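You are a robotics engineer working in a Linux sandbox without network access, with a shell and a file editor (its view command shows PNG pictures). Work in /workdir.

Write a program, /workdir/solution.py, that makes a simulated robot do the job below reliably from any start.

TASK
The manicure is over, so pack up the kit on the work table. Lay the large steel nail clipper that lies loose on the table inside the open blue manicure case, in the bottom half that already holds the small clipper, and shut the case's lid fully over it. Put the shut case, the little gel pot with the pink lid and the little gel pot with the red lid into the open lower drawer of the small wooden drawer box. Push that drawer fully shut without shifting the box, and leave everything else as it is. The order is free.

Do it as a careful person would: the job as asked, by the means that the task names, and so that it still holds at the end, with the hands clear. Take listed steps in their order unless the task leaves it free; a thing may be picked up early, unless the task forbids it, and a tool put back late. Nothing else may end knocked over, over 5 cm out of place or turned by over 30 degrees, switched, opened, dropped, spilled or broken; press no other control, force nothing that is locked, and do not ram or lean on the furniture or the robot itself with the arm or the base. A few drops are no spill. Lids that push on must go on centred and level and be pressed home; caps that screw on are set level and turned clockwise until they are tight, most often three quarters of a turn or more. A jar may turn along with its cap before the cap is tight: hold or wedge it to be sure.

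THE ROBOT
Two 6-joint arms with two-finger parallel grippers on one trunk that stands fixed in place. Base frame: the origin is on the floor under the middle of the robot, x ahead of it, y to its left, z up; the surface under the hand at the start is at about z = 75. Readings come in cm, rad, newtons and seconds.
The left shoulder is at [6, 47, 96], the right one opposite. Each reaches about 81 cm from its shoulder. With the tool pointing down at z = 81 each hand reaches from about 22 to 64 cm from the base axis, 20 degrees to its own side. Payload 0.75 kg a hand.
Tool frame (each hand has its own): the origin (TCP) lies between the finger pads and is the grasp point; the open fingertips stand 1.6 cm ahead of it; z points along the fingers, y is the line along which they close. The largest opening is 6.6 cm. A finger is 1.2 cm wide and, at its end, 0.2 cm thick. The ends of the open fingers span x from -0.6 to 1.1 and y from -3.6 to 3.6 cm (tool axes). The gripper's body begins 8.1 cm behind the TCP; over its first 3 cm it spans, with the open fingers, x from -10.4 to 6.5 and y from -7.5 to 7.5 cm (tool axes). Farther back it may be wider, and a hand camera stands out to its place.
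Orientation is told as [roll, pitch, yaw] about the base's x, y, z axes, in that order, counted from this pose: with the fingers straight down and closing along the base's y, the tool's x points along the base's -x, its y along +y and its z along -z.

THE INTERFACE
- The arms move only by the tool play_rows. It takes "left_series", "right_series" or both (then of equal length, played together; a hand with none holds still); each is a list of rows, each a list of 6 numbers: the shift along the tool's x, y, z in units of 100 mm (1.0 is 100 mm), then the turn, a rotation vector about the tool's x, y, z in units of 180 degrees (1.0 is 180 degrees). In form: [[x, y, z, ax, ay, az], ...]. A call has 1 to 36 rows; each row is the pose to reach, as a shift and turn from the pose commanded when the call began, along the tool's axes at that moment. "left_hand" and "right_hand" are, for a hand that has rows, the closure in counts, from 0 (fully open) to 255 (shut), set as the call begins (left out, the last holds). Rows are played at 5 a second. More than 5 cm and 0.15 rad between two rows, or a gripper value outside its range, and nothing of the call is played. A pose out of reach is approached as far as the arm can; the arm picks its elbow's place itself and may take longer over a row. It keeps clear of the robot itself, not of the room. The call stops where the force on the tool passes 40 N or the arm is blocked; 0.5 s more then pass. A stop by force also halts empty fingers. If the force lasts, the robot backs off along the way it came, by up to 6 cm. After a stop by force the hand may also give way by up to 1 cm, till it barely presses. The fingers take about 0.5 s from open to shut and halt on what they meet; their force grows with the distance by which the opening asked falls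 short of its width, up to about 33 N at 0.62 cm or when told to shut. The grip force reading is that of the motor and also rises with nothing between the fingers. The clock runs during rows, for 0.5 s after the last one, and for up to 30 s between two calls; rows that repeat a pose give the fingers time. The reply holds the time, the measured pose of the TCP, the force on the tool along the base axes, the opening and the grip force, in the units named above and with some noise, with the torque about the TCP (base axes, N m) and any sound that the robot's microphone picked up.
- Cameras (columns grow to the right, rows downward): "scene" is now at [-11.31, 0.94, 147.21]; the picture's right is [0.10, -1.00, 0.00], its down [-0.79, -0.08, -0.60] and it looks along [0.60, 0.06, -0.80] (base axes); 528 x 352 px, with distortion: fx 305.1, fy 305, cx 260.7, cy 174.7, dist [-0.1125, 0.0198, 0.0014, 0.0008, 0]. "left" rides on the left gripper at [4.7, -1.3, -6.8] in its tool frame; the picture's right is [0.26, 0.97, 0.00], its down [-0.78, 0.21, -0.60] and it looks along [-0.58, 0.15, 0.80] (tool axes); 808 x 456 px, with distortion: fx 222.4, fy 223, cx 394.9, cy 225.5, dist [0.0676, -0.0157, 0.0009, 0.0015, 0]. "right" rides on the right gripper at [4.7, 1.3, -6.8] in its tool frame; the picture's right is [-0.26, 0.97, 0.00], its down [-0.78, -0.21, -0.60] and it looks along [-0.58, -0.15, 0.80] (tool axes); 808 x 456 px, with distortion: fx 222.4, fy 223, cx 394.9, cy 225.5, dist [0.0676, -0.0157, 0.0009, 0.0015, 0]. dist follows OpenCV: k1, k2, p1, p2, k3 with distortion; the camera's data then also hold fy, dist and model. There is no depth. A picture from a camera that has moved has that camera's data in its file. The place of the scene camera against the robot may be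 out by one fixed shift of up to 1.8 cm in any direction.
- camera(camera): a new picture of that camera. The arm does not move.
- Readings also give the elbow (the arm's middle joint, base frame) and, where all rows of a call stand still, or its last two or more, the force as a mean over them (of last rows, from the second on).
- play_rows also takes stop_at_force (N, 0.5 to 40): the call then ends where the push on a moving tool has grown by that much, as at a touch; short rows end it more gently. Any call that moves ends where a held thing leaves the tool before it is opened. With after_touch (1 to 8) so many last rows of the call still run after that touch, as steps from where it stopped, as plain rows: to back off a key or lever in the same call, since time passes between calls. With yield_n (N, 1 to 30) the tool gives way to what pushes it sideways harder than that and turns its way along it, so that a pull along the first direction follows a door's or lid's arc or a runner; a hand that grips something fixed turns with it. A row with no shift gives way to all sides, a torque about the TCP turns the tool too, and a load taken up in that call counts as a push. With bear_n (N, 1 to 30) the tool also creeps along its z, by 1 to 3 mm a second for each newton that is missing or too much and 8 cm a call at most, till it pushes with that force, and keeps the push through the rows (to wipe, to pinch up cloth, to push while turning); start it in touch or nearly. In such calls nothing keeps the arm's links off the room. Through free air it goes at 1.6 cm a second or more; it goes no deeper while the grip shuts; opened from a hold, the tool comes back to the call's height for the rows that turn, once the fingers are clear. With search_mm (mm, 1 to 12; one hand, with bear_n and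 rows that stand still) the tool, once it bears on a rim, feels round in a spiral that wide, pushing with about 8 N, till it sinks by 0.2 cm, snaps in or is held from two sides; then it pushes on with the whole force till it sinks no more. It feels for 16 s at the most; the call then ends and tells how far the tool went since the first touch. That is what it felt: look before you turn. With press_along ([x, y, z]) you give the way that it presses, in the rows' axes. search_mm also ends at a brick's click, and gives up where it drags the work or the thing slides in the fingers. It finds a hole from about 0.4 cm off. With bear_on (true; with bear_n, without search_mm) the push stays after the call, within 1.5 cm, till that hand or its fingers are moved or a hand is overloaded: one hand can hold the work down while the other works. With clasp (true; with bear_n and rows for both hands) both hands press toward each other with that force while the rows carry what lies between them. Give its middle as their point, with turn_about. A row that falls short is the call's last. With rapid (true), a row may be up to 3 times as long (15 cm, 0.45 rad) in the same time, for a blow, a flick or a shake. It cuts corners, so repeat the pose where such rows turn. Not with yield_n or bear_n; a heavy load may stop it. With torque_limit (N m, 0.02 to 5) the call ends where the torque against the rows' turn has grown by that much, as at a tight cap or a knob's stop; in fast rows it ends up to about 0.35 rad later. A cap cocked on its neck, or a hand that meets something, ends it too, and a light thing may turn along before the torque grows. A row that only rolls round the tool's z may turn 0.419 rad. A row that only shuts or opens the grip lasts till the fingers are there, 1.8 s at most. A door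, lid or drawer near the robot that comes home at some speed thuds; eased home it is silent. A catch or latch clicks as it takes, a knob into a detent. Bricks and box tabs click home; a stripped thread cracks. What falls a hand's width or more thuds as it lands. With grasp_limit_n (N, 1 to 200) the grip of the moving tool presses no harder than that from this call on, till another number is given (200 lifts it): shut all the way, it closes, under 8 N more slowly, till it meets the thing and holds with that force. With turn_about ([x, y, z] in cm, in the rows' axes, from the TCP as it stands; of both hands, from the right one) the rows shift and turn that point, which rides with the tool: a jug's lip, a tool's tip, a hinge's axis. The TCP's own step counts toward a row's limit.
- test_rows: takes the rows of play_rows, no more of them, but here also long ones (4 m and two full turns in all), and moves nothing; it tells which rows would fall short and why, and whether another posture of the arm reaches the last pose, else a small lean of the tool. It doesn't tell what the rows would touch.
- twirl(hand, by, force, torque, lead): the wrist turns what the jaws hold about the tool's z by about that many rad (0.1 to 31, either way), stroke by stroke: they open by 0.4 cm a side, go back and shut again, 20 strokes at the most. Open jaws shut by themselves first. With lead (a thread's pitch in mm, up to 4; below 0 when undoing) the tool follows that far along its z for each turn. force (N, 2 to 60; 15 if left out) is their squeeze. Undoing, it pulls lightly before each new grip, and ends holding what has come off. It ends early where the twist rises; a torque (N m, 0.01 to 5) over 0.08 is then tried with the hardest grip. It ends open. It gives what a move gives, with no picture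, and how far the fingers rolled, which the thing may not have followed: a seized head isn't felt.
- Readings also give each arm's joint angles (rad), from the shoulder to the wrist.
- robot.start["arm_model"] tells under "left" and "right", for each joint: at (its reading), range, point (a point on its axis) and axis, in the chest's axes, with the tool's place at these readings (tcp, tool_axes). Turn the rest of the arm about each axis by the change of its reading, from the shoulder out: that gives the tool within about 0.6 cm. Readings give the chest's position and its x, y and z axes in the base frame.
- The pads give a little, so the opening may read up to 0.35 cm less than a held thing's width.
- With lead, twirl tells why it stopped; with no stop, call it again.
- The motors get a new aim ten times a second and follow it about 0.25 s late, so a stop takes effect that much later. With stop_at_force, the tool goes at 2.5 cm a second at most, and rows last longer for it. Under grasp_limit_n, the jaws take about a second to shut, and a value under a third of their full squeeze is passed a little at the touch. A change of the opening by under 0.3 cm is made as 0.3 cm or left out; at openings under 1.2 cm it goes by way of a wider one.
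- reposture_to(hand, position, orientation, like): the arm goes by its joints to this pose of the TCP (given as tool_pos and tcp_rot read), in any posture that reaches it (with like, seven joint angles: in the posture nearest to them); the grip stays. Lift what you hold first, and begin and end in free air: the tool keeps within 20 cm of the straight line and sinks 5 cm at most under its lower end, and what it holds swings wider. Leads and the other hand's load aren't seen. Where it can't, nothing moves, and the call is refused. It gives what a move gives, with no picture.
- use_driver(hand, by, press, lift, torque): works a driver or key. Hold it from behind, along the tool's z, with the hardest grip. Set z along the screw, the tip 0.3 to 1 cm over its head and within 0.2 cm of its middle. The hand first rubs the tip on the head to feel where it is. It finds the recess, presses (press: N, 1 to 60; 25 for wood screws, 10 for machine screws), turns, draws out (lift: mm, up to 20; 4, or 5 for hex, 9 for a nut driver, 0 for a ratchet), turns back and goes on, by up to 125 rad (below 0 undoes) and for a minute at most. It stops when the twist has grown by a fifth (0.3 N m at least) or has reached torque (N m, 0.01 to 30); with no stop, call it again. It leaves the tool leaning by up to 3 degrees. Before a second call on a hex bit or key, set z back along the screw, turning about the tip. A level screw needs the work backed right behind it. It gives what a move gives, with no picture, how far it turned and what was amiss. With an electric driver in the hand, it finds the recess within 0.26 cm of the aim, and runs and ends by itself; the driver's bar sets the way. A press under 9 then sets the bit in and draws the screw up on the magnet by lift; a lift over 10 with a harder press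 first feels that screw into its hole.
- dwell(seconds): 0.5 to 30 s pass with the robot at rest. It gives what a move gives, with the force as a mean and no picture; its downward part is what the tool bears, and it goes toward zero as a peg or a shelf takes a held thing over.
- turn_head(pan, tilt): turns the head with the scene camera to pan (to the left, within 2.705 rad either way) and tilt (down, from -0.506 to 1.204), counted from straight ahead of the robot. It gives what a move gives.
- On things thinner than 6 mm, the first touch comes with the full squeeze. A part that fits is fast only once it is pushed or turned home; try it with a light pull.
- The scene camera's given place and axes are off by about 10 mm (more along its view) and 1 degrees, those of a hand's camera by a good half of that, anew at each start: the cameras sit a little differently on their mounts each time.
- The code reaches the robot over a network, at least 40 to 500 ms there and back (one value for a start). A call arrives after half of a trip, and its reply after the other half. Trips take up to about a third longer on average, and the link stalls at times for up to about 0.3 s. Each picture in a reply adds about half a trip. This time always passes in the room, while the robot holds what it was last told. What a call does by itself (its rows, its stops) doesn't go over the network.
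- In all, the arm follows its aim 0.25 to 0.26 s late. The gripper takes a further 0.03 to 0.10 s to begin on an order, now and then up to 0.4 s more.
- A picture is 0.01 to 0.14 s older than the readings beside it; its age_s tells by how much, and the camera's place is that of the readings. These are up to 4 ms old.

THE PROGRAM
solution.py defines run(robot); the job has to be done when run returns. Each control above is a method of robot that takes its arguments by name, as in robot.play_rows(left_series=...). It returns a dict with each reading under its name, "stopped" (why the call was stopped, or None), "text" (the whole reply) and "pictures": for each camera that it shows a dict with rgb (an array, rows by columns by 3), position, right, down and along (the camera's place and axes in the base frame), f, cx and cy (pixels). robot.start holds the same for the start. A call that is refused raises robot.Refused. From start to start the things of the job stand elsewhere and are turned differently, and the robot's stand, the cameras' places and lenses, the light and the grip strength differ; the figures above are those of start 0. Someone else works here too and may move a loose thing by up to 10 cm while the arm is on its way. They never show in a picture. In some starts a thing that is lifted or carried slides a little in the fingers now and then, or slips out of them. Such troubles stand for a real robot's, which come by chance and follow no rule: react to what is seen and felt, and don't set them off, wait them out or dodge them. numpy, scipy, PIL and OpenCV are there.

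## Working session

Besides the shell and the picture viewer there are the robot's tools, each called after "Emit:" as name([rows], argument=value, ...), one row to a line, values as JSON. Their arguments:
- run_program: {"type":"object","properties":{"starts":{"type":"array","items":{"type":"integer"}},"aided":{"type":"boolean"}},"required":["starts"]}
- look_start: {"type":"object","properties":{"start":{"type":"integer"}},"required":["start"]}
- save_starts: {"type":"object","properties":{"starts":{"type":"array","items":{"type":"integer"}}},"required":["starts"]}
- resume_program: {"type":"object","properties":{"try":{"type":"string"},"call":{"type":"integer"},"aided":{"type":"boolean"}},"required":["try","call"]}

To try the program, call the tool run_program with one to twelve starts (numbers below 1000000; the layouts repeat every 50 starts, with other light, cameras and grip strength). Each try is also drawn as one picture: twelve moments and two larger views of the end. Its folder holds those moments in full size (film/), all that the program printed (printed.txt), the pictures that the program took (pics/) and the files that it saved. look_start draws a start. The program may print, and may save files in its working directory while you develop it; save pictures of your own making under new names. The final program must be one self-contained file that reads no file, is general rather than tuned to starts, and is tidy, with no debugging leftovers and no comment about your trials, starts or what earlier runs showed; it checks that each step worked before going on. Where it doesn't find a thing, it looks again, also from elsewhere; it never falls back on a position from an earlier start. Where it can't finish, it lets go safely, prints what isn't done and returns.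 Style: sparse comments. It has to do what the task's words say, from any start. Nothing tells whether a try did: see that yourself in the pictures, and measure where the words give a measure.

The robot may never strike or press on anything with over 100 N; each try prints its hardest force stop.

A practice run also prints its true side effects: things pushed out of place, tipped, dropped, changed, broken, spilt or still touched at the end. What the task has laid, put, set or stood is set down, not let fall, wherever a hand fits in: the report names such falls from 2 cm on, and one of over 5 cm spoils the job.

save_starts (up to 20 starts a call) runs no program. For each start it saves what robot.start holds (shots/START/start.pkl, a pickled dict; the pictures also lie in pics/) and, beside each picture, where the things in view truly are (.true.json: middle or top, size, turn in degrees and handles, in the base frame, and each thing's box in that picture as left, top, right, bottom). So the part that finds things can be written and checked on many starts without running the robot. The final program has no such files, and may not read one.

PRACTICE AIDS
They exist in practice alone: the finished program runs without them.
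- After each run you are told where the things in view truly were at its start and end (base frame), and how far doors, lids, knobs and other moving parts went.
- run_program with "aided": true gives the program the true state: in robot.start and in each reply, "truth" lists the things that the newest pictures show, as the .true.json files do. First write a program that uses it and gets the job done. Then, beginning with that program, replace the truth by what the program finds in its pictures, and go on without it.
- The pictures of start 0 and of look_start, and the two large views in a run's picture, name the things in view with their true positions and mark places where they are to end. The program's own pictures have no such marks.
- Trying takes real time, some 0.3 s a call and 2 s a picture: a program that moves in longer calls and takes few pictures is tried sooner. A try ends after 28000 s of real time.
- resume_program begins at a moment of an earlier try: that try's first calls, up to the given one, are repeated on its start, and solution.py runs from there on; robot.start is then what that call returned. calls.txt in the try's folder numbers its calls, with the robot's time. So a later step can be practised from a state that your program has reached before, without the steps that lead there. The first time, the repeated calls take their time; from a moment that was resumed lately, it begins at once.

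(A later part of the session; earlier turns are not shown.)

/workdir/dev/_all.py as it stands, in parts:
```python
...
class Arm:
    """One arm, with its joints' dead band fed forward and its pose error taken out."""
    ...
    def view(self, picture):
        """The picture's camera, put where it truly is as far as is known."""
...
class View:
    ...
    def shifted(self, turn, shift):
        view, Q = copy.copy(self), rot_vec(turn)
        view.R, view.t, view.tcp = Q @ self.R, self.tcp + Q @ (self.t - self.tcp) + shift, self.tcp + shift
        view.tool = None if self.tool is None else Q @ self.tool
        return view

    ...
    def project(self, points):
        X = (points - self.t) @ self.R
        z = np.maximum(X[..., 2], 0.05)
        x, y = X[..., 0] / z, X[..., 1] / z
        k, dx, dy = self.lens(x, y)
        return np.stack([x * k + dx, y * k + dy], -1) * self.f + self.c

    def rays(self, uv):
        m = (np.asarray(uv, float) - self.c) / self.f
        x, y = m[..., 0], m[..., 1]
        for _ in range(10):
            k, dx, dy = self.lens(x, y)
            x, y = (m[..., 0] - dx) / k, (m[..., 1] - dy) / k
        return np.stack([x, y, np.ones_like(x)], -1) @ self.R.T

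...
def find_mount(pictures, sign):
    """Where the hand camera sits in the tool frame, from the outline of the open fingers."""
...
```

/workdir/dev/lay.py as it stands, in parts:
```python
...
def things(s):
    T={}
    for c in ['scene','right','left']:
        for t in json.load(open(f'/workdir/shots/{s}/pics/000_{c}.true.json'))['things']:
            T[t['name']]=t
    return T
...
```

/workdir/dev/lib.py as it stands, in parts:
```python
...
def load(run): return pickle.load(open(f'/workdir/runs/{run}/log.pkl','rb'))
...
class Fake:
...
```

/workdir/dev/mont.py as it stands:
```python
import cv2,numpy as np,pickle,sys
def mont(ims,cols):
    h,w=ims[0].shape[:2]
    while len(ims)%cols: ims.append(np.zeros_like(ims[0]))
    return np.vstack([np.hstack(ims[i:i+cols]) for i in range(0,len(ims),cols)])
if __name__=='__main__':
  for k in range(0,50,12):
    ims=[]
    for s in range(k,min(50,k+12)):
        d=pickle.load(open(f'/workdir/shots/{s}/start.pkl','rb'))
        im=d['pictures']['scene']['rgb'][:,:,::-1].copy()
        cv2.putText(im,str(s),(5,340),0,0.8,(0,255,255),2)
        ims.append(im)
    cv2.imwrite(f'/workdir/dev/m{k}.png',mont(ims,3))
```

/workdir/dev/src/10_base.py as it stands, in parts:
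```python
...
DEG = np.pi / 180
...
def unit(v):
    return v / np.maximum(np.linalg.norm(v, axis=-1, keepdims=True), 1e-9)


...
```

```bash
cd /workdir; cat dev/src/50_small.py dev/harness.py dev/lib.py dev/show.py dev/lay.py dev/build.sh; cat dev/x1.py dev/x2.py; cat runs/010_start26/out.txt
```

```text
class TopView:
    """A picture laid out flat on a level, x along the columns and y along the rows."""

    def __init__(self, view, low, high, z, cell):
        self.low, self.cell = np.array(low[:2], float), cell
        x, y = np.meshgrid(np.arange(low[0], high[0], cell), np.arange(low[1], high[1], cell))
        self.points = np.stack([x, y, np.full_like(x, z)], -1)
        uv = view.project(self.points).astype(np.float32)
        self.rgb = cv2.remap(view.smooth, uv[..., 0], uv[..., 1], cv2.INTER_LINEAR, borderMode=cv2.BORDER_REPLICATE)
        self.valid = view.shows(self.points, 0.1)

    def kernel(self, size):
        return cv2.getStructuringElement(cv2.MORPH_ELLIPSE, (int(size / self.cell) | 1,) * 2)

    def blobs(self, mask, smallest, largest):
        count, labels, stats, _ = cv2.connectedComponentsWithStats(mask.astype(np.uint8))
        return [labels == i for i in range(1, count) if smallest < stats[i, cv2.CC_STAT_AREA] * self.cell ** 2 < largest]

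    def around(self, blob, gap, width):
        blob = blob.astype(np.uint8)
        return cv2.dilate(blob, self.kernel(2 * (gap + width))) > cv2.dilate(blob, self.kernel(2 * gap))


def warmth(rgb):
    """High for wood, near zero for steel, black and white."""
    return (rgb[..., 0] - rgb[..., 2]) / (rgb.sum(-1) + 12)


@dataclass
class Clipper:
    xy: np.ndarray
    yaw: float
    score: float


def find_clippers(view, low, high):
    """Steel things of the large clipper's shape on the bare table, the likeliest first."""
    pixels = view.scale(at((low + high) / 2, TABLE))
    top = TopView(view, low - 5, high + 5, TABLE + 0.35, float(np.clip(0.6 / pixels, 0.06, 0.15)))
    warm, wood = warmth(top.rgb), view.table_colour()
    ground = cv2.morphologyEx(cv2.GaussianBlur(warm, (0, 0), 0.12 / top.cell), cv2.MORPH_CLOSE, top.kernel(2.6))
    steel = (warm < 0.62 * ground) & (ground > 0.3 * warmth(wood)) & top.valid
    found = []
    for blob in top.blobs(cv2.morphologyEx(steel.astype(np.uint8), cv2.MORPH_CLOSE, top.kernel(0.3)), 2.0, 13.0):
        points = top.points[blob][:, :2]
        centre = points.mean(0)
        variances, axes = np.linalg.eigh(np.cov(points.T))
        width, length = np.sqrt(12 * variances)
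        along = (points - centre) @ axes[:, 1]
        ends = np.percentile(along, [1, 99])
        axis = axes[:, 1] * (1 if ends.sum() < 0 else -1)
        ring = top.around(blob, 0.35, 0.4)
        bare = np.mean((warm[ring] > 0.7 * ground[ring]) & (ground[ring] > 0.3 * warmth(wood)) & top.valid[ring])
        shine = np.percentile(top.rgb[blob].min(-1), 75) / wood[0]
        fault = ((length - 5.0) / 0.8) ** 2 + ((width - 1.15) / (0.3 + 0.6 / pixels)) ** 2 + ((1 - bare) / 0.25) ** 2
        fault += (max(0.0, 0.5 - shine) / 0.12) ** 2
        middle = centre + axes[:, 1] * ends.mean()
        found.append(Clipper(middle, np.arctan2(axis[1], axis[0]), np.exp(-fault / 4)))
    return sorted(found, key=lambda c: -c.score)


import pickle as _pickle, time as _time, traceback as _tb
np.set_printoptions(suppress=True, linewidth=200, precision=2)
_out = None
def out(*a):
    global _out
    _out = _out or open('out.txt', 'w')
    print(*a, file=_out, flush=True)
def truth(x): return {k['name']: k for k in x['truth']}
class _Rec:
    def __init__(s, r): s.r = r; s.start = r.start; s.Refused = r.Refused; s.log = [r.start]; s.n = 0; s.T = {}; s.state = r.start; s.up(r.start)
    def up(s, x):
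        if 'truth' in x: s.T.update(truth(x))
    def __getattr__(s, name):
        def call(**k):
            x = getattr(s.r, name)(**k); s.n += 1; s.up(x)
            y = {a: b for a, b in x.items() if a != 'text'}; y['call'] = (s.n, name); y['state'] = {a: b for a, b in s.state.items() if a not in ('pictures', 'truth', 'text', 'arm_model')}
            if 'clock' in x: s.state = x
            s.log.append(y)
            if name == 'camera': out(s.n, 'camera', k['camera'])
            elif name != 'test_rows':
                h = 'left' if 'left_series' in k or k.get('hand') == 'left' else 'right'
                extra = [l for l in x['text'].split('\n') if not l.startswith(('left_', 'right_', 'chest', 'head pan', 'clock', 'left joints', 'right joints'))]
                out(s.n, name[:4], h[0], len(k.get(h + '_series', [])), x['clock'], x[h + '_tool_pos'], np.round(np.degrees(x[h + '_tcp_rot'])).astype(int), 'F', x[h + '_wrist_force'], 'op', x[h + '_opening'], x[h + '_grip_force'], *extra)
            return x
        return call
_run = run
def run(robot):
    r = _Rec(robot)
    try: _run(r)
    except Exception: out(_tb.format_exc()); print(_tb.format_exc()[-600:])
    finally: _pickle.dump(r.log, open('log.pkl', 'wb'))
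import glob,pickle,sys,os
_src='\n\n'.join(open(f).read() for f in sorted(glob.glob('/workdir/dev/src/*.py')))
open('/workdir/dev/_all.py','w').write(_src)
sys.path.insert(0,'/workdir/dev')
from _all import *
from mont import mont
np.set_printoptions(suppress=True,linewidth=200,precision=2)
def load(run): return pickle.load(open(f'/workdir/runs/{run}/log.pkl','rb'))
def truth(x): return {k['name']:k for k in x['truth']}
class Fake:
    def __init__(s,st): s.start=st
def shot(s): return pickle.load(open(f'/workdir/shots/{s}/start.pkl','rb'))
def draw(im,view,P,col=(0,255,0),r=1):
    for u in view.project(np.asarray(P)):
        if np.abs(u).max()<3000: cv2.circle(im,(int(round(u[0]*16)),int(round(u[1]*16))),r*12,col,-1,cv2.LINE_AA,4)
def bgr(view): return view.rgb[:,:,::-1].copy()
import sys,pickle,cv2,numpy as np
sys.path.insert(0,'/workdir/dev')
from mont import mont
run=sys.argv[1]; want=[int(a) for a in sys.argv[2].split(',')]; cols=int(sys.argv[3]) if len(sys.argv)>3 else 4
full=len(sys.argv)>4
L=pickle.load(open(f'/workdir/runs/{run}/log.pkl','rb')); ims=[]
for x in L[1:]:
    if x['call'][0] in want:
        for n,p in x['pictures'].items():
            im=p['rgb'][:,:,::-1].copy()
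            if full: im=cv2.resize(im,(606,342),interpolation=cv2.INTER_AREA)
            else: im=np.ascontiguousarray(im[:300,200:600]) if n!='scene' else cv2.resize(im,(400,300))
            cv2.putText(im,str(x['call'][0]),(4,20),0,.6,(0,255,255),2); ims.append(im)
cv2.imwrite('/workdir/dev/a.png',mont(ims,cols))
import json,pickle,numpy as np
def things(s):
    T={}
    for c in ['scene','right','left']:
        for t in json.load(open(f'/workdir/shots/{s}/pics/000_{c}.true.json'))['things']:
            T[t['name']]=t
    return T
if __name__=='__main__':
  names=set()
  for s in range(40):
    T=things(s); names|=set(T)
    d=pickle.load(open(f'/workdir/shots/{s}/start.pkl','rb'))
    g=lambda n,k:T.get(n,{}).get(k)
    print(s,'clip',g('large nail clipper','centre'),g('large nail clipper','yaw'),'case',g('manicure case','centre'),g('manicure case','yaw'),g('manicure case','tilt'),'lid',g('blue manicure case lid','now'),'dr',g('inside of the drawer box lower drawer','top'),g('inside of the drawer box lower drawer','yaw'),g('drawer box lower drawer','now'),'pink',g('pink gel pot','centre'),'red',g('red gel pot','centre'))
  print(names)
#!/bin/bash
cd /workdir/dev
python3 - "$@" <<'P'
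import glob,sys
src='\n\n'.join(open(f).read() for f in sorted(glob.glob('src/*.py')))
if sys.argv[1:]!=['final']:
    for f in sys.argv[1:]: src+='\n\n'+open(f).read()
    src+=open('harness.py').read()
compile(src,'solution.py','exec'); open('/workdir/solution.py','w').write(src)
P
def run(robot):
    L,R=Arm(robot,'left'),Arm(robot,'right')
    R.reposture(np.array([32,-30,98.]),pointing(0)); L.reposture(np.array([30,30,98.]),pointing(0))
    for a in (L,R): a.mount,q=find_mount([a.picture()],a.sign); out('mount',a.mount[0]-nominal_mount(a.sign)[0],q)
    T=robot.T
    def tr(*names):
        for n in names: out('   T',n,{k:v for k,v in T[n].items() if k in('centre','yaw','tilt','now')})
    CL=('manicure case','blue manicure case lid')
    def look(xy,yaw,z=89):
        R.move(at(xy,z)-heading(yaw)*0.5,pointing(yaw)); v=R.look(); c,fix=find_open_case(v,np.array(xy[:2]),3); R.learn(v,fix); out(c,fix); tr(*CL); return c
    c=look(T['manicure case']['centre'],0.)
    yaw=c.yaw+(np.pi if abs(wrap(c.yaw-R.bearing(c.xy)))>np.pi/2 else 0)
    c=look(c.xy,yaw)
    g=c.world(c.on_lid([0,-1.9,.5])); O=pointing(yaw); p=g-O@[.4,0,0]
    R.settle(p+[0,0,5],O,opening=4); R.move(p,O,step=1); R.look(); R.grip(0); R.look(); tr(*CL)
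    R.move(p+[0,0,4],O,step=1); R.look(); robot.camera(camera='scene'); tr(*CL)
    d=np.array([2,-1,0]); O2=pointing(yaw+.5)
    R.move(p+d+[0,0,4],O2,step=2); R.look(); tr(*CL)
    R.move(p+d,O2,step=.7); R.look(); R.grip(3); R.look(); tr(*CL)
    R.move(p+d+[0,0,6],O2,step=1.5)
    c=look(c.xy+d[:2],yaw+.5)
    k=np.array(T['large nail clipper']['centre'][:2])
    R.move(at(k,88),pointing(0)); ks=find_clippers(R.look(),k-4,k+4); out(ks); tr('large nail clipper'); k=ks[0]
    ky=k.yaw+(np.pi if abs(wrap(k.yaw-R.bearing(k.xy)))>np.pi/2 else 0); O=pointing(ky)
    R.settle(tcp_for(at(k.xy,78.5),O),O,opening=4); ks=find_clippers(R.look(),k.xy-3,k.xy+3); out(ks); k=ks[0]
    g=at(k.xy,TABLE)+heading(k.yaw)*.4
    R.settle(tcp_for(g+[0,0,1.2],O),O,opening=3.2); R.look()
    for z in (.4,0,-.3,-.6): R.move(tcp_for(g+[0,0,z],O),O,step=.4,free=False); out('tip',R.tip())
    R.grip(0); R.look()
    R.move(tcp_for(g+[0,0,9],O),O,step=1.5); R.look(); tr('large nail clipper')
    O=pointing(yaw+.5); g=c.world([1.0,-1.05,-.6])
    R.settle(tcp_for(g+[0,0,9],O),O); v=R.look(); c,fix=fit_open_case(v,c); out(c,fix); g=c.world([1.0,-1.05,-.6])
    R.settle(tcp_for(g+[0,0,2],O),O,step=1.5); R.look()
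    for z in (.6,.2,-.1,-.4): R.move(tcp_for(g+[0,0,z],O),O,step=.4,free=False); out('tip',R.tip(),g)
    R.look(); tr('large nail clipper',*CL)
    R.grip(2.1); R.move(tcp_for(g+[0,0,9],O),O,step=1.2); R.look(); tr('large nail clipper',*CL)
    c=look(c.xy,yaw+.5); R.grip(0)
    back=c.axes()[:,1]*[1,1,0]; piv=c.world(HINGE)
    def arc(a,r=4.8,off=1.3): return tcp_for(piv-back*(r*np.cos(a)-off*np.sin(a))+UP*(r*np.sin(a)+off*np.cos(a)),O)
    R.move(at(arc(115*DEG),88),O); R.settle(arc(115*DEG),O,step=1.5)
    for a in (90,70,50,30,15,5):
        R.move(arc(a*DEG),O,step=.7,free=False); R.look(); tr(*CL)
    p=arc(0,4.8,1.0)
    for z in (0,-.5,-1,-1.5,-2):
        R.move(p+z*UP,O,step=.5,free=False); R.look(); tr(*CL,'blue case clasp button')
    R.move(p+5*UP,O,step=1.5); R.move(at(c.xy,86),O,opening=6.6); R.look(); tr(*CL)
def run(robot):
    L,R=Arm(robot,'left'),Arm(robot,'right')
    R.reposture(np.array([32,-38,98.]),pointing(0)); L.reposture(np.array([30,30,98.]),pointing(0))
    for a in (L,): a.mount,q=find_mount([a.picture()],a.sign); out('mount',a.mount[0]-nominal_mount(a.sign)[0],q)
    T=robot.T; L.error=np.array([0,0,-.45])
    def tr(*names):
        for n in names: out('   T',n,{k:v for k,v in T[n].items() if k in('centre','yaw','tilt','now')})
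    CL=('manicure case','blue manicure case lid')
    robot.camera(camera='scene')
    for p,O in (([42,15,97],pointing(0)),([42,15,92],pointing(0)),([40,8,93],pointing(-.5)),([40,24,93],pointing(.5)),([36,15,90],pointing(0,.3)),([40,17,93],pointing(-1.57)),([44,15,94],pointing(-3.1)),([40,17,93],pointing(-1.57)),([45,15,100],pointing(0,-.2)),([30,15,88],pointing(0,.2))):
        L.move(np.array(p,float),O); L.look()
    c=Case(np.array([28.3,-9.3]),-128*DEG,0,0)
    O=pointing(c.yaw,15*DEG)
    L.move(np.array([28,0,90.]),pointing(c.yaw))
    for z in (9,4,1.8):
        L.settle(tcp_for(c.world([-1.9,.15,z]),O),O,within=.1 if z<3 else .4,step=1.5); v=L.look(); c,fix=fit_shut_case(v,c); L.learn(v,fix); out(c,fix*[57,57,1]); tr(*CL)
    L.settle(tcp_for(c.world([-1.9,.15,1.8]),O),O,within=.1); out(c.local(L.tip())); v=L.look(); c,fix=fit_shut_case(v,c); out(c.local(L.tip()))
    for z in (.8,-.2,-.8):
        L.move(tcp_for(c.world([-1.9,.15,z]),O),O,step=.5); out(c.local(L.tip())); L.look(); tr(*CL)
    L.grip(0); L.look(); tr(*CL)
    L.move(tcp_for(c.world([-1.9,.15,4]),O),O,step=1); L.look(); tr(*CL)
    L.move(tcp_for(c.world([-8,.15,8]),O),O); L.look(); tr(*CL)
1 repo r 0 98.5 [32.17, -37.81, 97.32] [0 1 1] F [13.4, 5.3, 1.0] op 6.54 0.0
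2 repo l 0 99.4 [29.89, 30.07, 97.56] [1 1 0] F [0.9, 0.3, -0.2] op 6.59 0.1
3 camera left
mount [-0.48  0.01 -0.36] 1.0
4 camera scene
5 play l 9 103.0 [41.82, 15.08, 96.91] [1 1 0] F [-16.6, 15.6, -6.5] op 6.59 0.0
6 camera left
7 play l 4 105.1 [41.88, 15.14, 92.0] [0 0 0] F [3.4, -3.8, 6.7] op 6.59 0.0
8 camera left
9 play l 6 107.6 [39.98, 8.13, 93.42] [  0   0 -28] F [-17.6, 19.6, -4.7] op 6.59 0.1
10 camera left
11 play l 11 111.0 [40.17, 24.05, 93.29] [ 0  0 28] F [14.9, -11.2, 1.7] op 6.59 0.1
12 camera left
13 play l 7 113.7 [35.89, 15.07, 90.29] [  0 -17   1] F [3.0, -2.6, 6.7] op 6.59 0.0
14 camera left
15 play l 17 118.3 [40.1, 16.93, 93.56] [  0   0 -90] F [-14.6, 12.0, -5.2] op 6.59 0.0
16 camera left
17 play l 13 122.1 [43.93, 14.87, 94.35] [   0    0 -178] F [-14.6, 11.7, -2.2] op 6.59 0.0
18 camera left
19 play l 13 126.0 [39.8, 17.06, 93.3] [  0   0 -90] F [16.8, -13.5, 1.6] op 6.59 0.0
20 camera left
21 play l 13 129.8 [44.99, 15.05, 100.5] [ 0 11  0] F [-26.3, 20.1, -10.4] op 6.59 0.0
22 camera left
23 play l 11 133.2 [30.2, 14.89, 88.83] [  0 -12   0] F [10.3, -13.8, -0.6] op 6.59 0.0
24 camera left
25 play l 19 138.2 [27.79, -0.08, 90.42] [   0    0 -128] F [-10.5, 22.7, -3.5] op 6.59 0.1
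26 play l 8 140.6 [29.63, -7.84, 86.97] [   0  -15 -128] F [-17.2, 29.7, -2.9] op 6.59 0.0
27 camera left
Case(xy=array([28.43, -9.24]), yaw=np.float64(-2.2535668961844566), lid=0, rock=0, floor=75.0, score=np.float64(0.881578947368421)) [-2.25  0.47  0.13]
   T manicure case {'centre': [28.3, -9.3, 75.5], 'yaw': -128.0, 'tilt': 0}
   T blue manicure case lid {'centre': [28.3, -9.3, 76.8], 'now': 1.0}
28 play l 6 143.1 [30.01, -8.19, 82.3] [   0  -13 -127] F [5.3, -6.8, 4.3] op 6.59 0.0
29 play l 1 144.2 [29.38, -7.29, 81.23] [  -2  -12 -128] F [-10.6, 21.2, 2.3] op 6.59 0.0
30 play l 1 145.2 [29.26, -7.32, 81.21] [  -3  -12 -128] F [-7.9, 15.6, 1.5] op 6.59 0.1
31 play l 1 146.2 [29.71, -7.93, 82.11] [  -1  -13 -128] F [-16.0, 29.6, 0.4] op 6.59 0.3
32 camera left
Case(xy=array([28.41, -9.17]), yaw=np.float64(-2.2524688446834045), lid=0, rock=0, floor=75.0, score=np.float64(0.8888888888888888)) [-0.06  0.03 -0.01]
   T manicure case {'centre': [28.3, -9.3, 75.5], 'yaw': -128.0, 'tilt': 0}
   T blue manicure case lid {'centre': [28.3, -9.3, 76.8], 'now': 1.0}
33 play l 2 147.8 [29.84, -8.1, 80.17] [  -1  -13 -128] F [3.8, -7.3, 5.3] op 6.59 0.0
34 play l 1 148.8 [29.65, -7.73, 79.33] [  -1  -13 -127] F [15.8, -31.6, -5.5] op 6.59 0.0
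35 play l 1 149.8 [29.92, -8.07, 80.18] [  -1  -13 -128] F [-5.5, 8.8, -6.9] op 6.59 0.1
36 play l 1 150.8 [29.96, -8.09, 80.26] [  -1  -13 -128] F [15.7, -27.7, -3.7] op 6.59 0.1
37 play l 1 151.8 [29.77, -7.81, 79.68] [  -1  -13 -128] F [16.2, -31.1, -3.9] op 6.59 0.0
38 camera left
Case(xy=array([28.33, -9.17]), yaw=np.float64(-2.253890489214231), lid=0, rock=0, floor=75.0, score=np.float64(0.8395061728395061)) [-0.03 -0.01 -0.02]
   T manicure case {'centre': [28.3, -9.3, 75.5], 'yaw': -128.0, 'tilt': 0}
   T blue manicure case lid {'centre': [28.3, -9.3, 76.8], 'now': 1.0}
39 play l 1 153.2 [29.6, -7.78, 79.66] [  -1  -13 -127] F [7.3, -13.4, -6.2] op 6.59 0.1
[-1.92  0.1   1.64]
40 camera left
[-1.89  0.09  1.64]
41 play l 2 154.9 [29.56, -7.79, 78.3] [  -1  -13 -128] F [4.7, -6.7, 4.8] op 6.59 0.2
[-1.86  0.06  0.28]
42 camera left
   T manicure case {'centre': [28.3, -9.3, 75.5], 'yaw': -128.0, 'tilt': 0}
   T blue manicure case lid {'centre': [28.3, -9.3, 76.8], 'now': 1.0}
43 play l 1 156.4 [29.64, -7.81, 77.63] [  -1  -13 -128] F [3.2, -4.3, 4.5] op 6.59 0.0
[-1.9   0.14 -0.39]
44 camera left
   T manicure case {'centre': [28.3, -9.3, 75.5], 'yaw': -128.0, 'tilt': 0}
   T blue manicure case lid {'centre': [28.3, -9.3, 76.8], 'now': 1.0}
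45 play l 1 157.9 [29.64, -7.8, 77.25] [  -1  -13 -128] F [3.3, -7.3, 5.1] op 6.59 0.0
[-1.9   0.14 -0.77]
46 camera left
   T manicure case {'centre': [28.3, -9.3, 75.5], 'yaw': -128.0, 'tilt': 0}
   T blue manicure case lid {'centre': [28.3, -9.3, 76.8], 'now': 1.0}
47 play l 3 159.9 [29.64, -7.76, 77.18] [  -1  -13 -128] F [-6.9, 12.3, 6.8] op 5.94 33.4
48 camera left
   T manicure case {'centre': [28.4, -9.4, 75.5], 'yaw': -128.0, 'tilt': 0}
   T blue manicure case lid {'centre': [28.4, -9.4, 76.8], 'now': 1.0}
49 play l 5 162.1 [29.71, -7.81, 81.64] [  -1  -13 -128] F [-1.5, 3.3, -9.8] op 5.94 32.4
50 camera left
   T manicure case {'centre': [28.4, -9.5, 80.0], 'yaw': -128.0, 'tilt': 0}
   T blue manicure case lid {'centre': [28.4, -9.5, 81.2], 'now': 1.0}
51 play l 5 164.3 [33.43, -2.97, 85.98] [  -1  -13 -128] F [16.2, -25.6, -4.8] op 5.94 33.1
52 camera left
   T manicure case {'centre': [32.1, -4.7, 84.4], 'yaw': -128.0, 'tilt': 0}
   T blue manicure case lid {'centre': [32.1, -4.7, 85.6], 'now': 1.0}
```

```bash
cd /workdir; python3 dev/show.py 010_start26 4,6,8,10,12,14,16,18,22,24,40,48 3 full; python3 -c "
import sys; sys.path.insert(0,'dev')
from lay import things
for n,t in things(26).items(): print(n,{k:v for k,v in t.items() if k not in ('name','box')})
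"
```

```text
large nail clipper {'centre': [41.1, -29.2, 75.1], 'size': [5.2, 1.3, 0.2], 'yaw': 11.0, 'tilt': 0, 'foot_top_z': [75.0, 75.2]}
manicure case {'centre': [27.3, -6.7, 75.7], 'size': [10.5, 6.0, 1.0], 'yaw': -156.0, 'tilt': 4, 'foot_top_z': [75.0, 76.4]}
blue manicure case lid {'centre': [29.0, -10.6, 79.1], 'handles': [[29.0, -10.5, 82.0]], 'moves': 'turns', 'axis': [0.91, 0.41, 0.0], 'pivot': [28.6, -9.7, 76.0], 'now': 92.3, 'shut_open': [0.0, 180.0]}
inside of the drawer box lower drawer {'top': [44.8, 15.0, 76.6], 'size': [20.8, 12.0], 'yaw': -90.0}
pink gel pot {'centre': [37.0, 37.0, 76.0], 'size': [3.8, 3.8, 2.1], 'yaw': -90.0, 'tilt': 0, 'foot_top_z': [75.0, 77.1]}
red gel pot {'centre': [27.0, 35.0, 76.0], 'size': [3.8, 3.8, 2.1], 'yaw': -90.0, 'tilt': 0, 'foot_top_z': [75.0, 77.1]}
drawer box lower drawer {'centre': [44.5, 15.0, 77.8], 'handles': [[38.0, 27.8, 78.6], [38.0, 2.2, 78.6]], 'moves': 'slides', 'axis': [-1.0, 0.0, 0.0], 'now': 14.0, 'shut_open': [0.0, 14.5]}
blue set ear pick elastic {'centre': [29.1, -10.3, 79.9], 'moves': 'slides', 'axis': [-0.4, 0.91, 0.1], 'now': -0.0, 'shut_open': [0.0, 0.6]}
blue set tweezers elastic {'centre': [29.1, -10.3, 78.8], 'moves': 'slides', 'axis': [-0.4, 0.91, 0.1], 'now': -0.0, 'shut_open': [0.0, 0.6]}
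blue set file elastic {'centre': [29.0, -10.1, 77.5], 'moves': 'slides', 'axis': [-0.4, 0.91, 0.1], 'now': -0.0, 'shut_open': [0.0, 0.6]}
blue set small nail clipper lever {'centre': [28.8, -7.5, 75.8], 'handles': [[30.1, -6.9, 75.7]], 'moves': 'turns', 'axis': [0.41, -0.91, -0.06], 'pivot': [27.6, -8.1, 75.9], 'now': -0.0, 'shut_open': [0.0, 174.0]}
blue set small clipper elastic {'centre': [29.2, -7.4, 75.7], 'moves': 'slides', 'axis': [0.03, -0.06, 1.0], 'now': 0.24, 'shut_open': [0.0, 0.6]}
blue set small nail clipper jaw {'centre': [28.9, -7.5, 75.7], 'moves': 'turns', 'axis': [0.41, -0.91, -0.06], 'pivot': [30.8, -6.6, 75.5], 'now': -0.0, 'shut_open': [0.0, 2.0]}
small nail clipper {'centre': [29.3, -7.3, 75.5], 'size': [4.8, 1.0, 0.2], 'yaw': -156.0, 'tilt': 4, 'foot_top_z': [75.3, 75.6]}
blue set spare elastic {'centre': [28.7, -6.2, 75.5], 'moves': 'slides', 'axis': [0.03, -0.06, 1.0], 'now': -0.0, 'shut_open': [0.0, 0.6]}
blue set large clipper elastic {'centre': [28.1, -4.9, 75.6], 'moves': 'slides', 'axis': [0.03, -0.06, 1.0], 'now': -0.0, 'shut_open': [0.0, 0.6]}
```

View /workdir/dev/a.png

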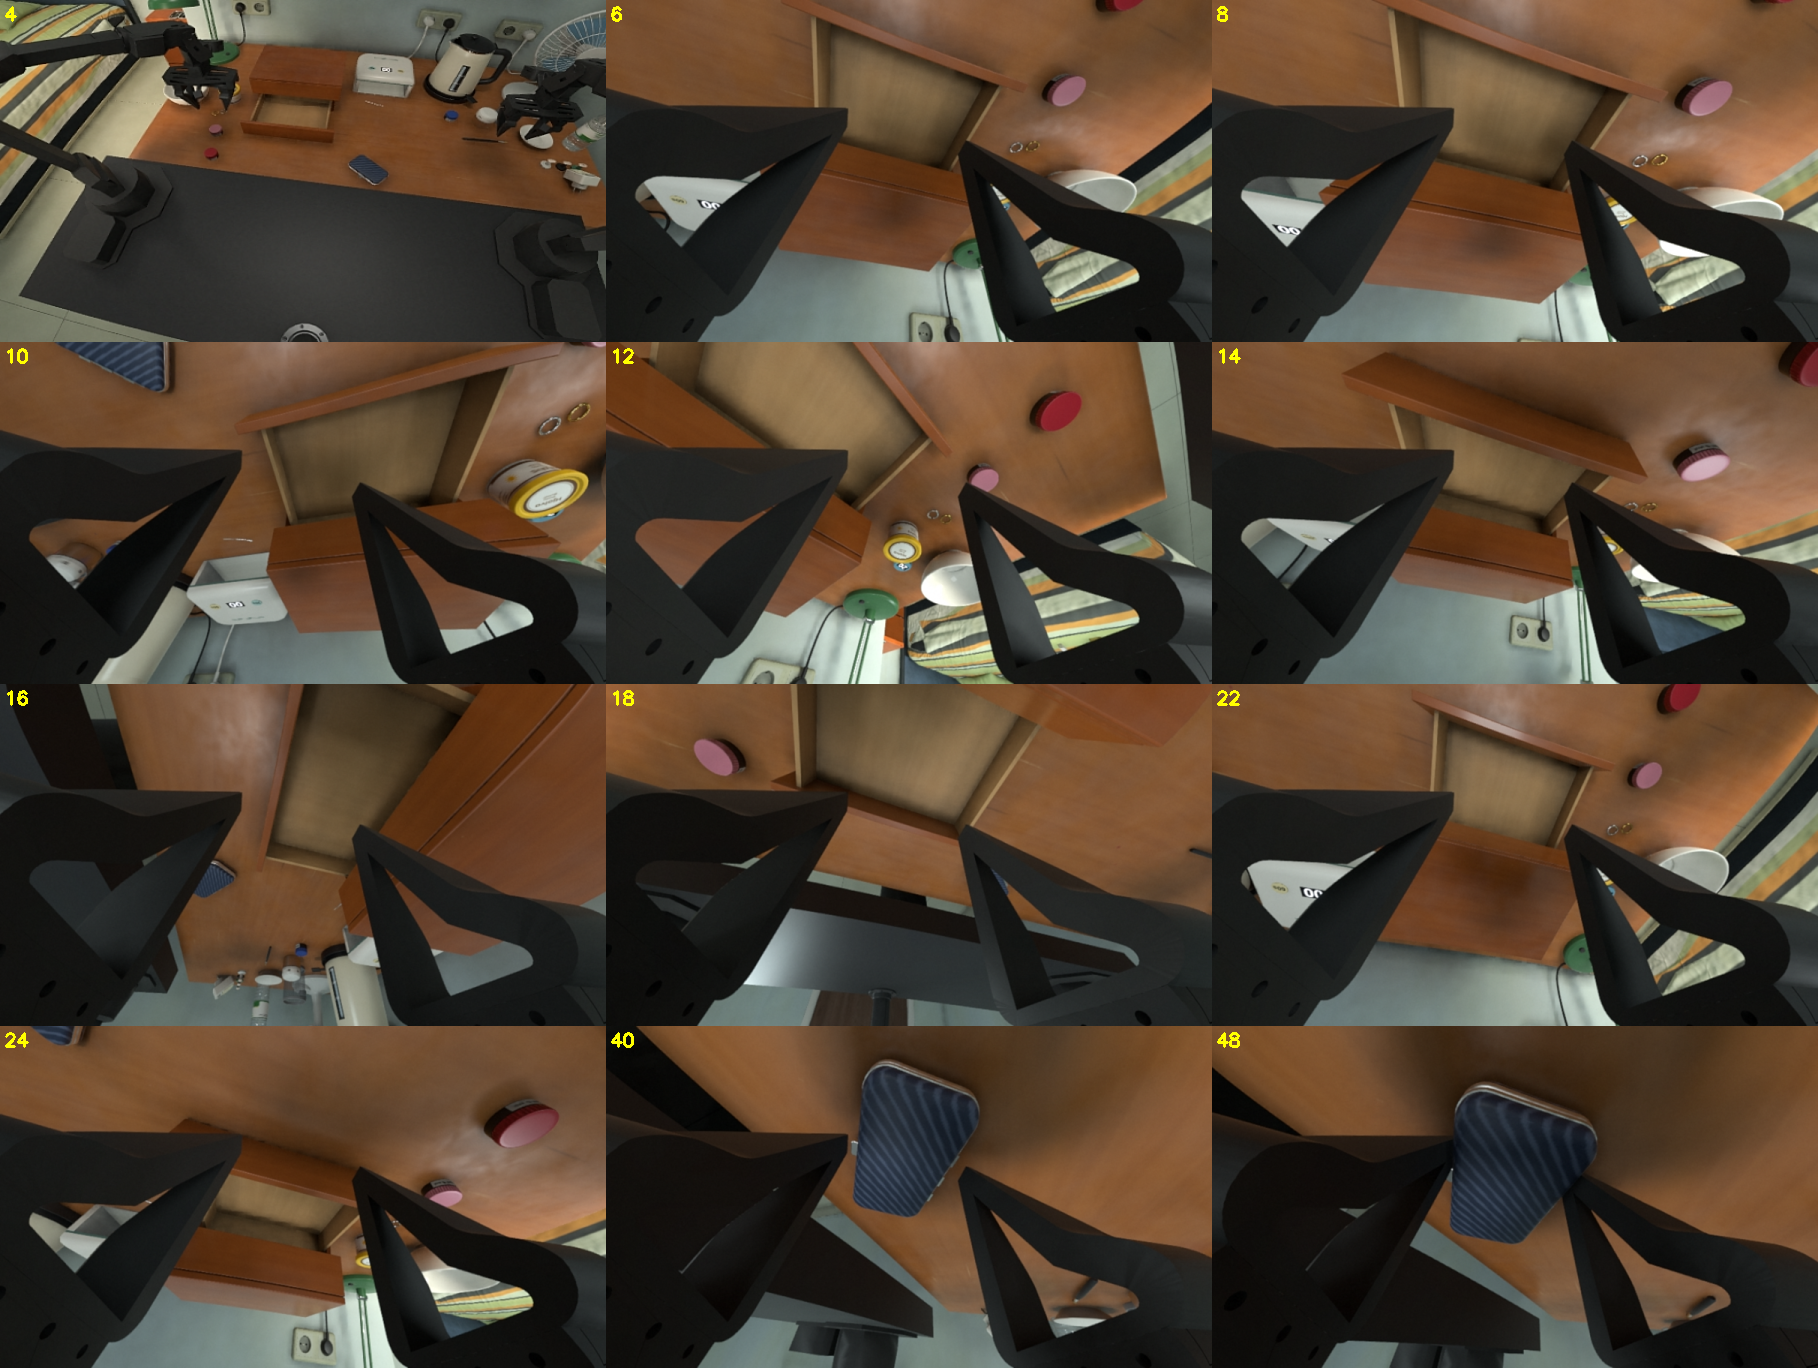

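```bash
cd /workdir/dev; cat > t7.py <<'E'
from lib import *
L=load('010_start26')
P={x['call'][0]:x for x in L[1:] if x['call'][1]=='camera'}
ims=[]
for n in (6,14,18,10):
    im=P[n]['pictures']['left']['rgb'][:,:,::-1]
    c={6:(220,0),14:(150,0),18:(150,0),10:(280,0)}[n]
    ims.append(cv2.resize(im[c[1]:c[1]+330,c[0]:c[0]+470],None,fx=2,fy=2,interpolation=cv2.INTER_CUBIC))
cv2.imwrite('a.png',np.clip(mont(ims,2)*1.4,0,255).astype(np.uint8))
E
python3 t7.py
```

```text
(no output)
```

View /workdir/dev/a.png

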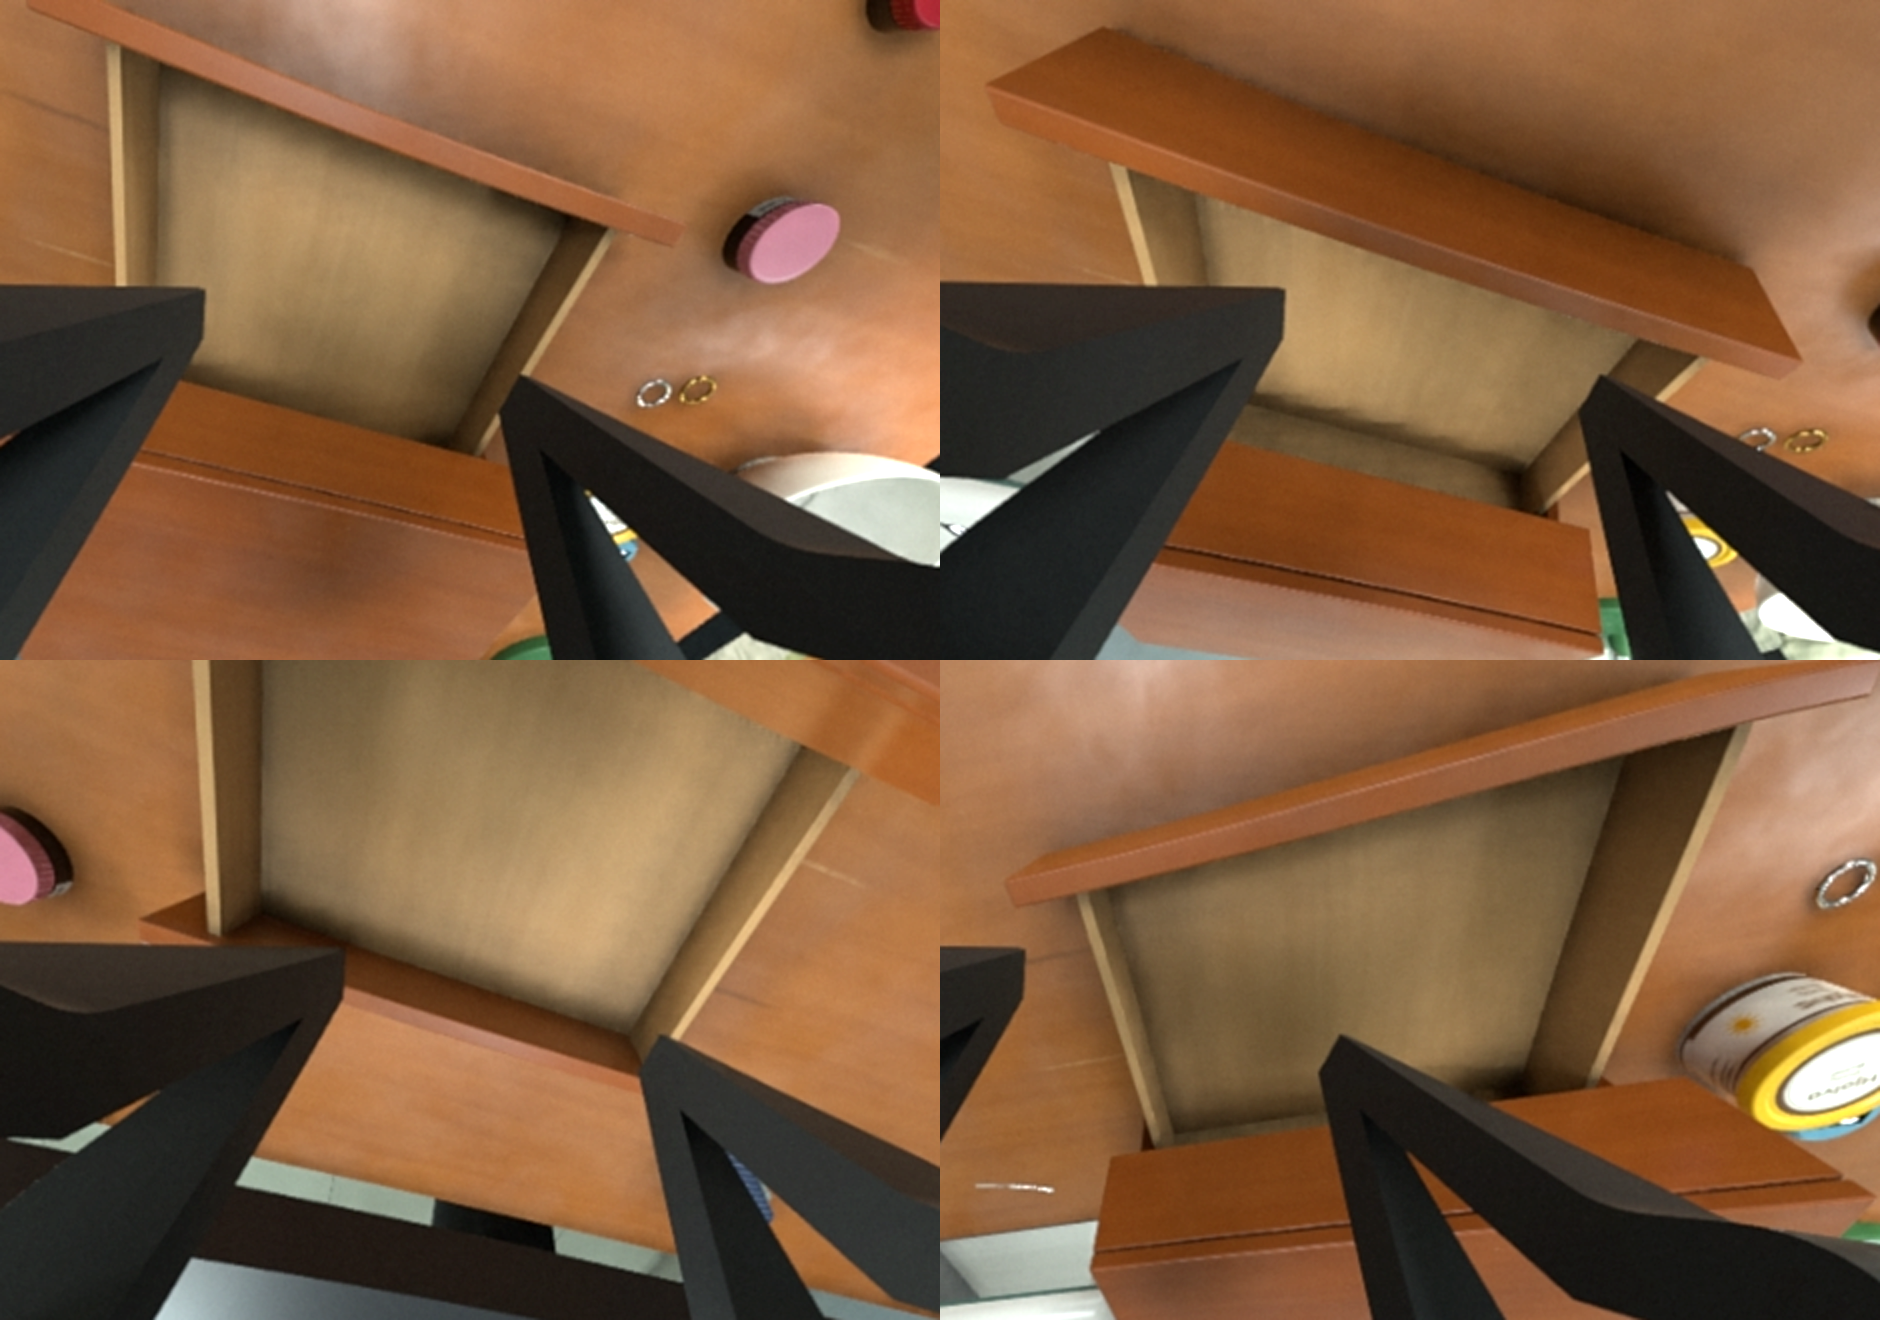

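```bash
cd /workdir/dev; cat > t8.py <<'E'
from lib import *
L=load('010_start26')
P={x['call'][0]:x for x in L[1:] if x['call'][1]=='camera'}
A=Arm(Fake(L[0]),'left'); A.mount,q=find_mount([P[3]['pictures']['left']],-1); A.error=np.array([-2.2*DEG,.5*DEG,-.35])
names='xf xi wf zf0 zf1 yi yo zs xu zu0 zu1 zb xb xt'.split()
x0=np.array([-6.8,-5.8,13.3,75.5,81.5,11,11.4,80.5,7.2,82,88,89.2,9,7.2])
def G(p):
    d=dict(zip(names,p)); d['fl']=76.6; d['wb']=13.5; return d
# entry: (spec, pts) spec = (x,y,z) names with sign, None for the free axis
obs={6:[(('xf','wf','zf1'),[(684,228)]),(('xi','wf','zf1'),[(673,246)]),((None,'-yo','zs'),[(107,47),(116,285)]),((None,'-yi','zs'),[(120,50),(128,285)]),((None,'-yi','fl'),[(160,68),(157,285)]),
 ((None,'yi','fl'),[(567,217),(452,445)]),((None,'yi','zs'),[(607,232),(476,453)]),((None,'yo','zs'),[(613,235),(483,456)]),(('xi',None,'zf1'),[(110,44),(600,227)]),(('xu',None,'zu0'),[(180,382),(475,456)]),(('xu',None,'zu1'),[(140,449),(518,538)]),((-7.8,22,77.4),[(793,242)])],
14:[(('xf','-wf','zf0'),[(1103,28)]),(('xf','-wf','zf1'),[(987,87)]),(('xi','-wf','zf1'),[(1000,122)]),(('xf','wf','zf0'),[(1752,267)]),(('xf','wf','zf1'),[(1802,357)]),(('xi','wf','zf1'),[(1788,375)]),
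 ((None,'-yo','zs'),[(1112,163),(1143,285)]),((None,'-yi','zs'),[(1126,168),(1155,285)]),((None,'-yi','fl'),[(1196,197),(1208,283)]),((None,'yi','fl'),[(1637,338)]),(('xb','yi','fl'),[(1522,472)]),((None,'yi','zs'),[(1697,360),(1542,512)]),((None,'yo','zs'),[(1704,362),(1549,514)]),
 (('xu','wf','zu0'),[(1590,527)]),(('xu',None,'zu0'),[(1232,446)]),(('xu',None,'zu1'),[(1167,548),(1597,636)]),(('xt',None,'zb'),[(1158,563),(1600,654)])],
10:[(('xf','-wf','zf1'),[(1005,883)]),(('xi','-wf','zf1'),[(1016,906)]),(('xf','-wf','zf0'),[(1040,855)]),(('xi','wf','zf1'),[(1868,692)]),((None,'-yo','zs'),[(1078,896),(1153,1143)]),((None,'-yi','zs'),[(1089,893),(1160,1138)]),((None,'-yi','fl'),[(1113,888),(1170,1130)]),
 ((None,'yi','fl'),[(1622,760),(1526,1075)]),((None,'yi','zs'),[(1737,727),(1587,1085)]),((None,'yo','zs'),[(1750,722),(1596,1083)]),(('xu','-wf','zu0'),[(1112,1157)]),(('xu','wf','zu0'),[(1688,1078)]),(('xu','-wf','zu1'),[(1094,1253)]),(('xu','wf','zu1'),[(1841,1177)]),(('xt','-wb','zb'),[(1091,1271)]),(('xt','wb','zb'),[(1875,1195)])],
18:[((None,'yo','zs'),[(194,662),(208,933)]),((None,'yi','zs'),[(210,662),(221,935)]),((None,'yi','fl'),[(261,662)]),(('xi','yi','fl'),[(261,912)]),((None,'-yi','fl'),[(803,748)]),(('xi','-yi','fl'),[(631,1033)]),((None,'-yi','zs'),[(850,768),(670,1038)]),((None,'-yo','zs'),[(860,773),(680,1040)]),(('xi','wf','zf1'),[(140,919)]),(('xi',None,'zf1'),[(345,985),(638,1077)])]}
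off={6:(0,0,220),14:(940,0,150),18:(0,660,150),10:(940,660,280)}
V={n:A.view(P[n]['pictures']['left']) for n in obs}
def res(x):
    d=G(x[:len(names)]); r=[]; k=len(names); common=x[k:k+6]; k+=6; r+=list(common/[.03,.03,.03,1,1,.3])
    val=lambda s:0 if s is None else s if not isinstance(s,str) else -d[s[1:]] if s[0]=='-' else d[s]
    for n,o in obs.items():
        e=x[k:k+6]; k+=6; r+=list(e/[.01,.01,.01,.15,.15,.1]); e=e+common; v=V[n].shifted(e[:3],e[3:])
        for spec,pts in o:
            X=np.array([val(s) for s in spec])+[44.8,15,0]
            for u in pts:
                uv=np.array([(u[0]-off[n][0]+.5)/2-.5+off[n][2],(u[1]-off[n][1]+.5)/2-.5])
                if None in spec:
                    t=np.eye(3)[spec.index(None)]; r.append(unit(np.cross(t,X-v.t))@unit(v.rays(uv))*250)
                else: r+=list(v.project(X)-uv)
    r.append((d['zb']-89.2)/.05); r.append((d['xf']+6.8)/.05)
    return np.array(r)
s=least_squares(res,np.r_[x0,np.zeros(30)],loss='soft_l1'); print(dict(zip(names,s.x.round(2).tolist()))); print(s.x[14:].reshape(-1,6)*[57,57,57,1,1,1]); print(np.abs(s.fun).mean(),np.abs(s.fun).max())
E
python3 t8.py
```

```text
{'xf': -6.83, 'xi': -6.02, 'wf': 13.5, 'zf0': 75.59, 'zf1': 81.69, 'yi': 10.78, 'yo': 11.23, 'zs': 80.9, 'xu': 7.25, 'zu0': 82.12, 'zu1': 88.29, 'zb': 89.2, 'xb': 10.58, 'xt': 7.25}
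[[ 0.43 -2.06  0.79  0.37 -0.31  0.5 ]
 [-0.   -0.14  0.03  0.06  0.02  0.06]
 [-0.02 -0.1  -0.17  0.05 -0.01  0.04]
 [-0.33 -0.46  0.2   0.02 -0.06 -0.07]
 [ 0.46  0.72  0.02 -0.2   0.05 -0.  ]]
0.6056494742668228 3.1417809943740815
```

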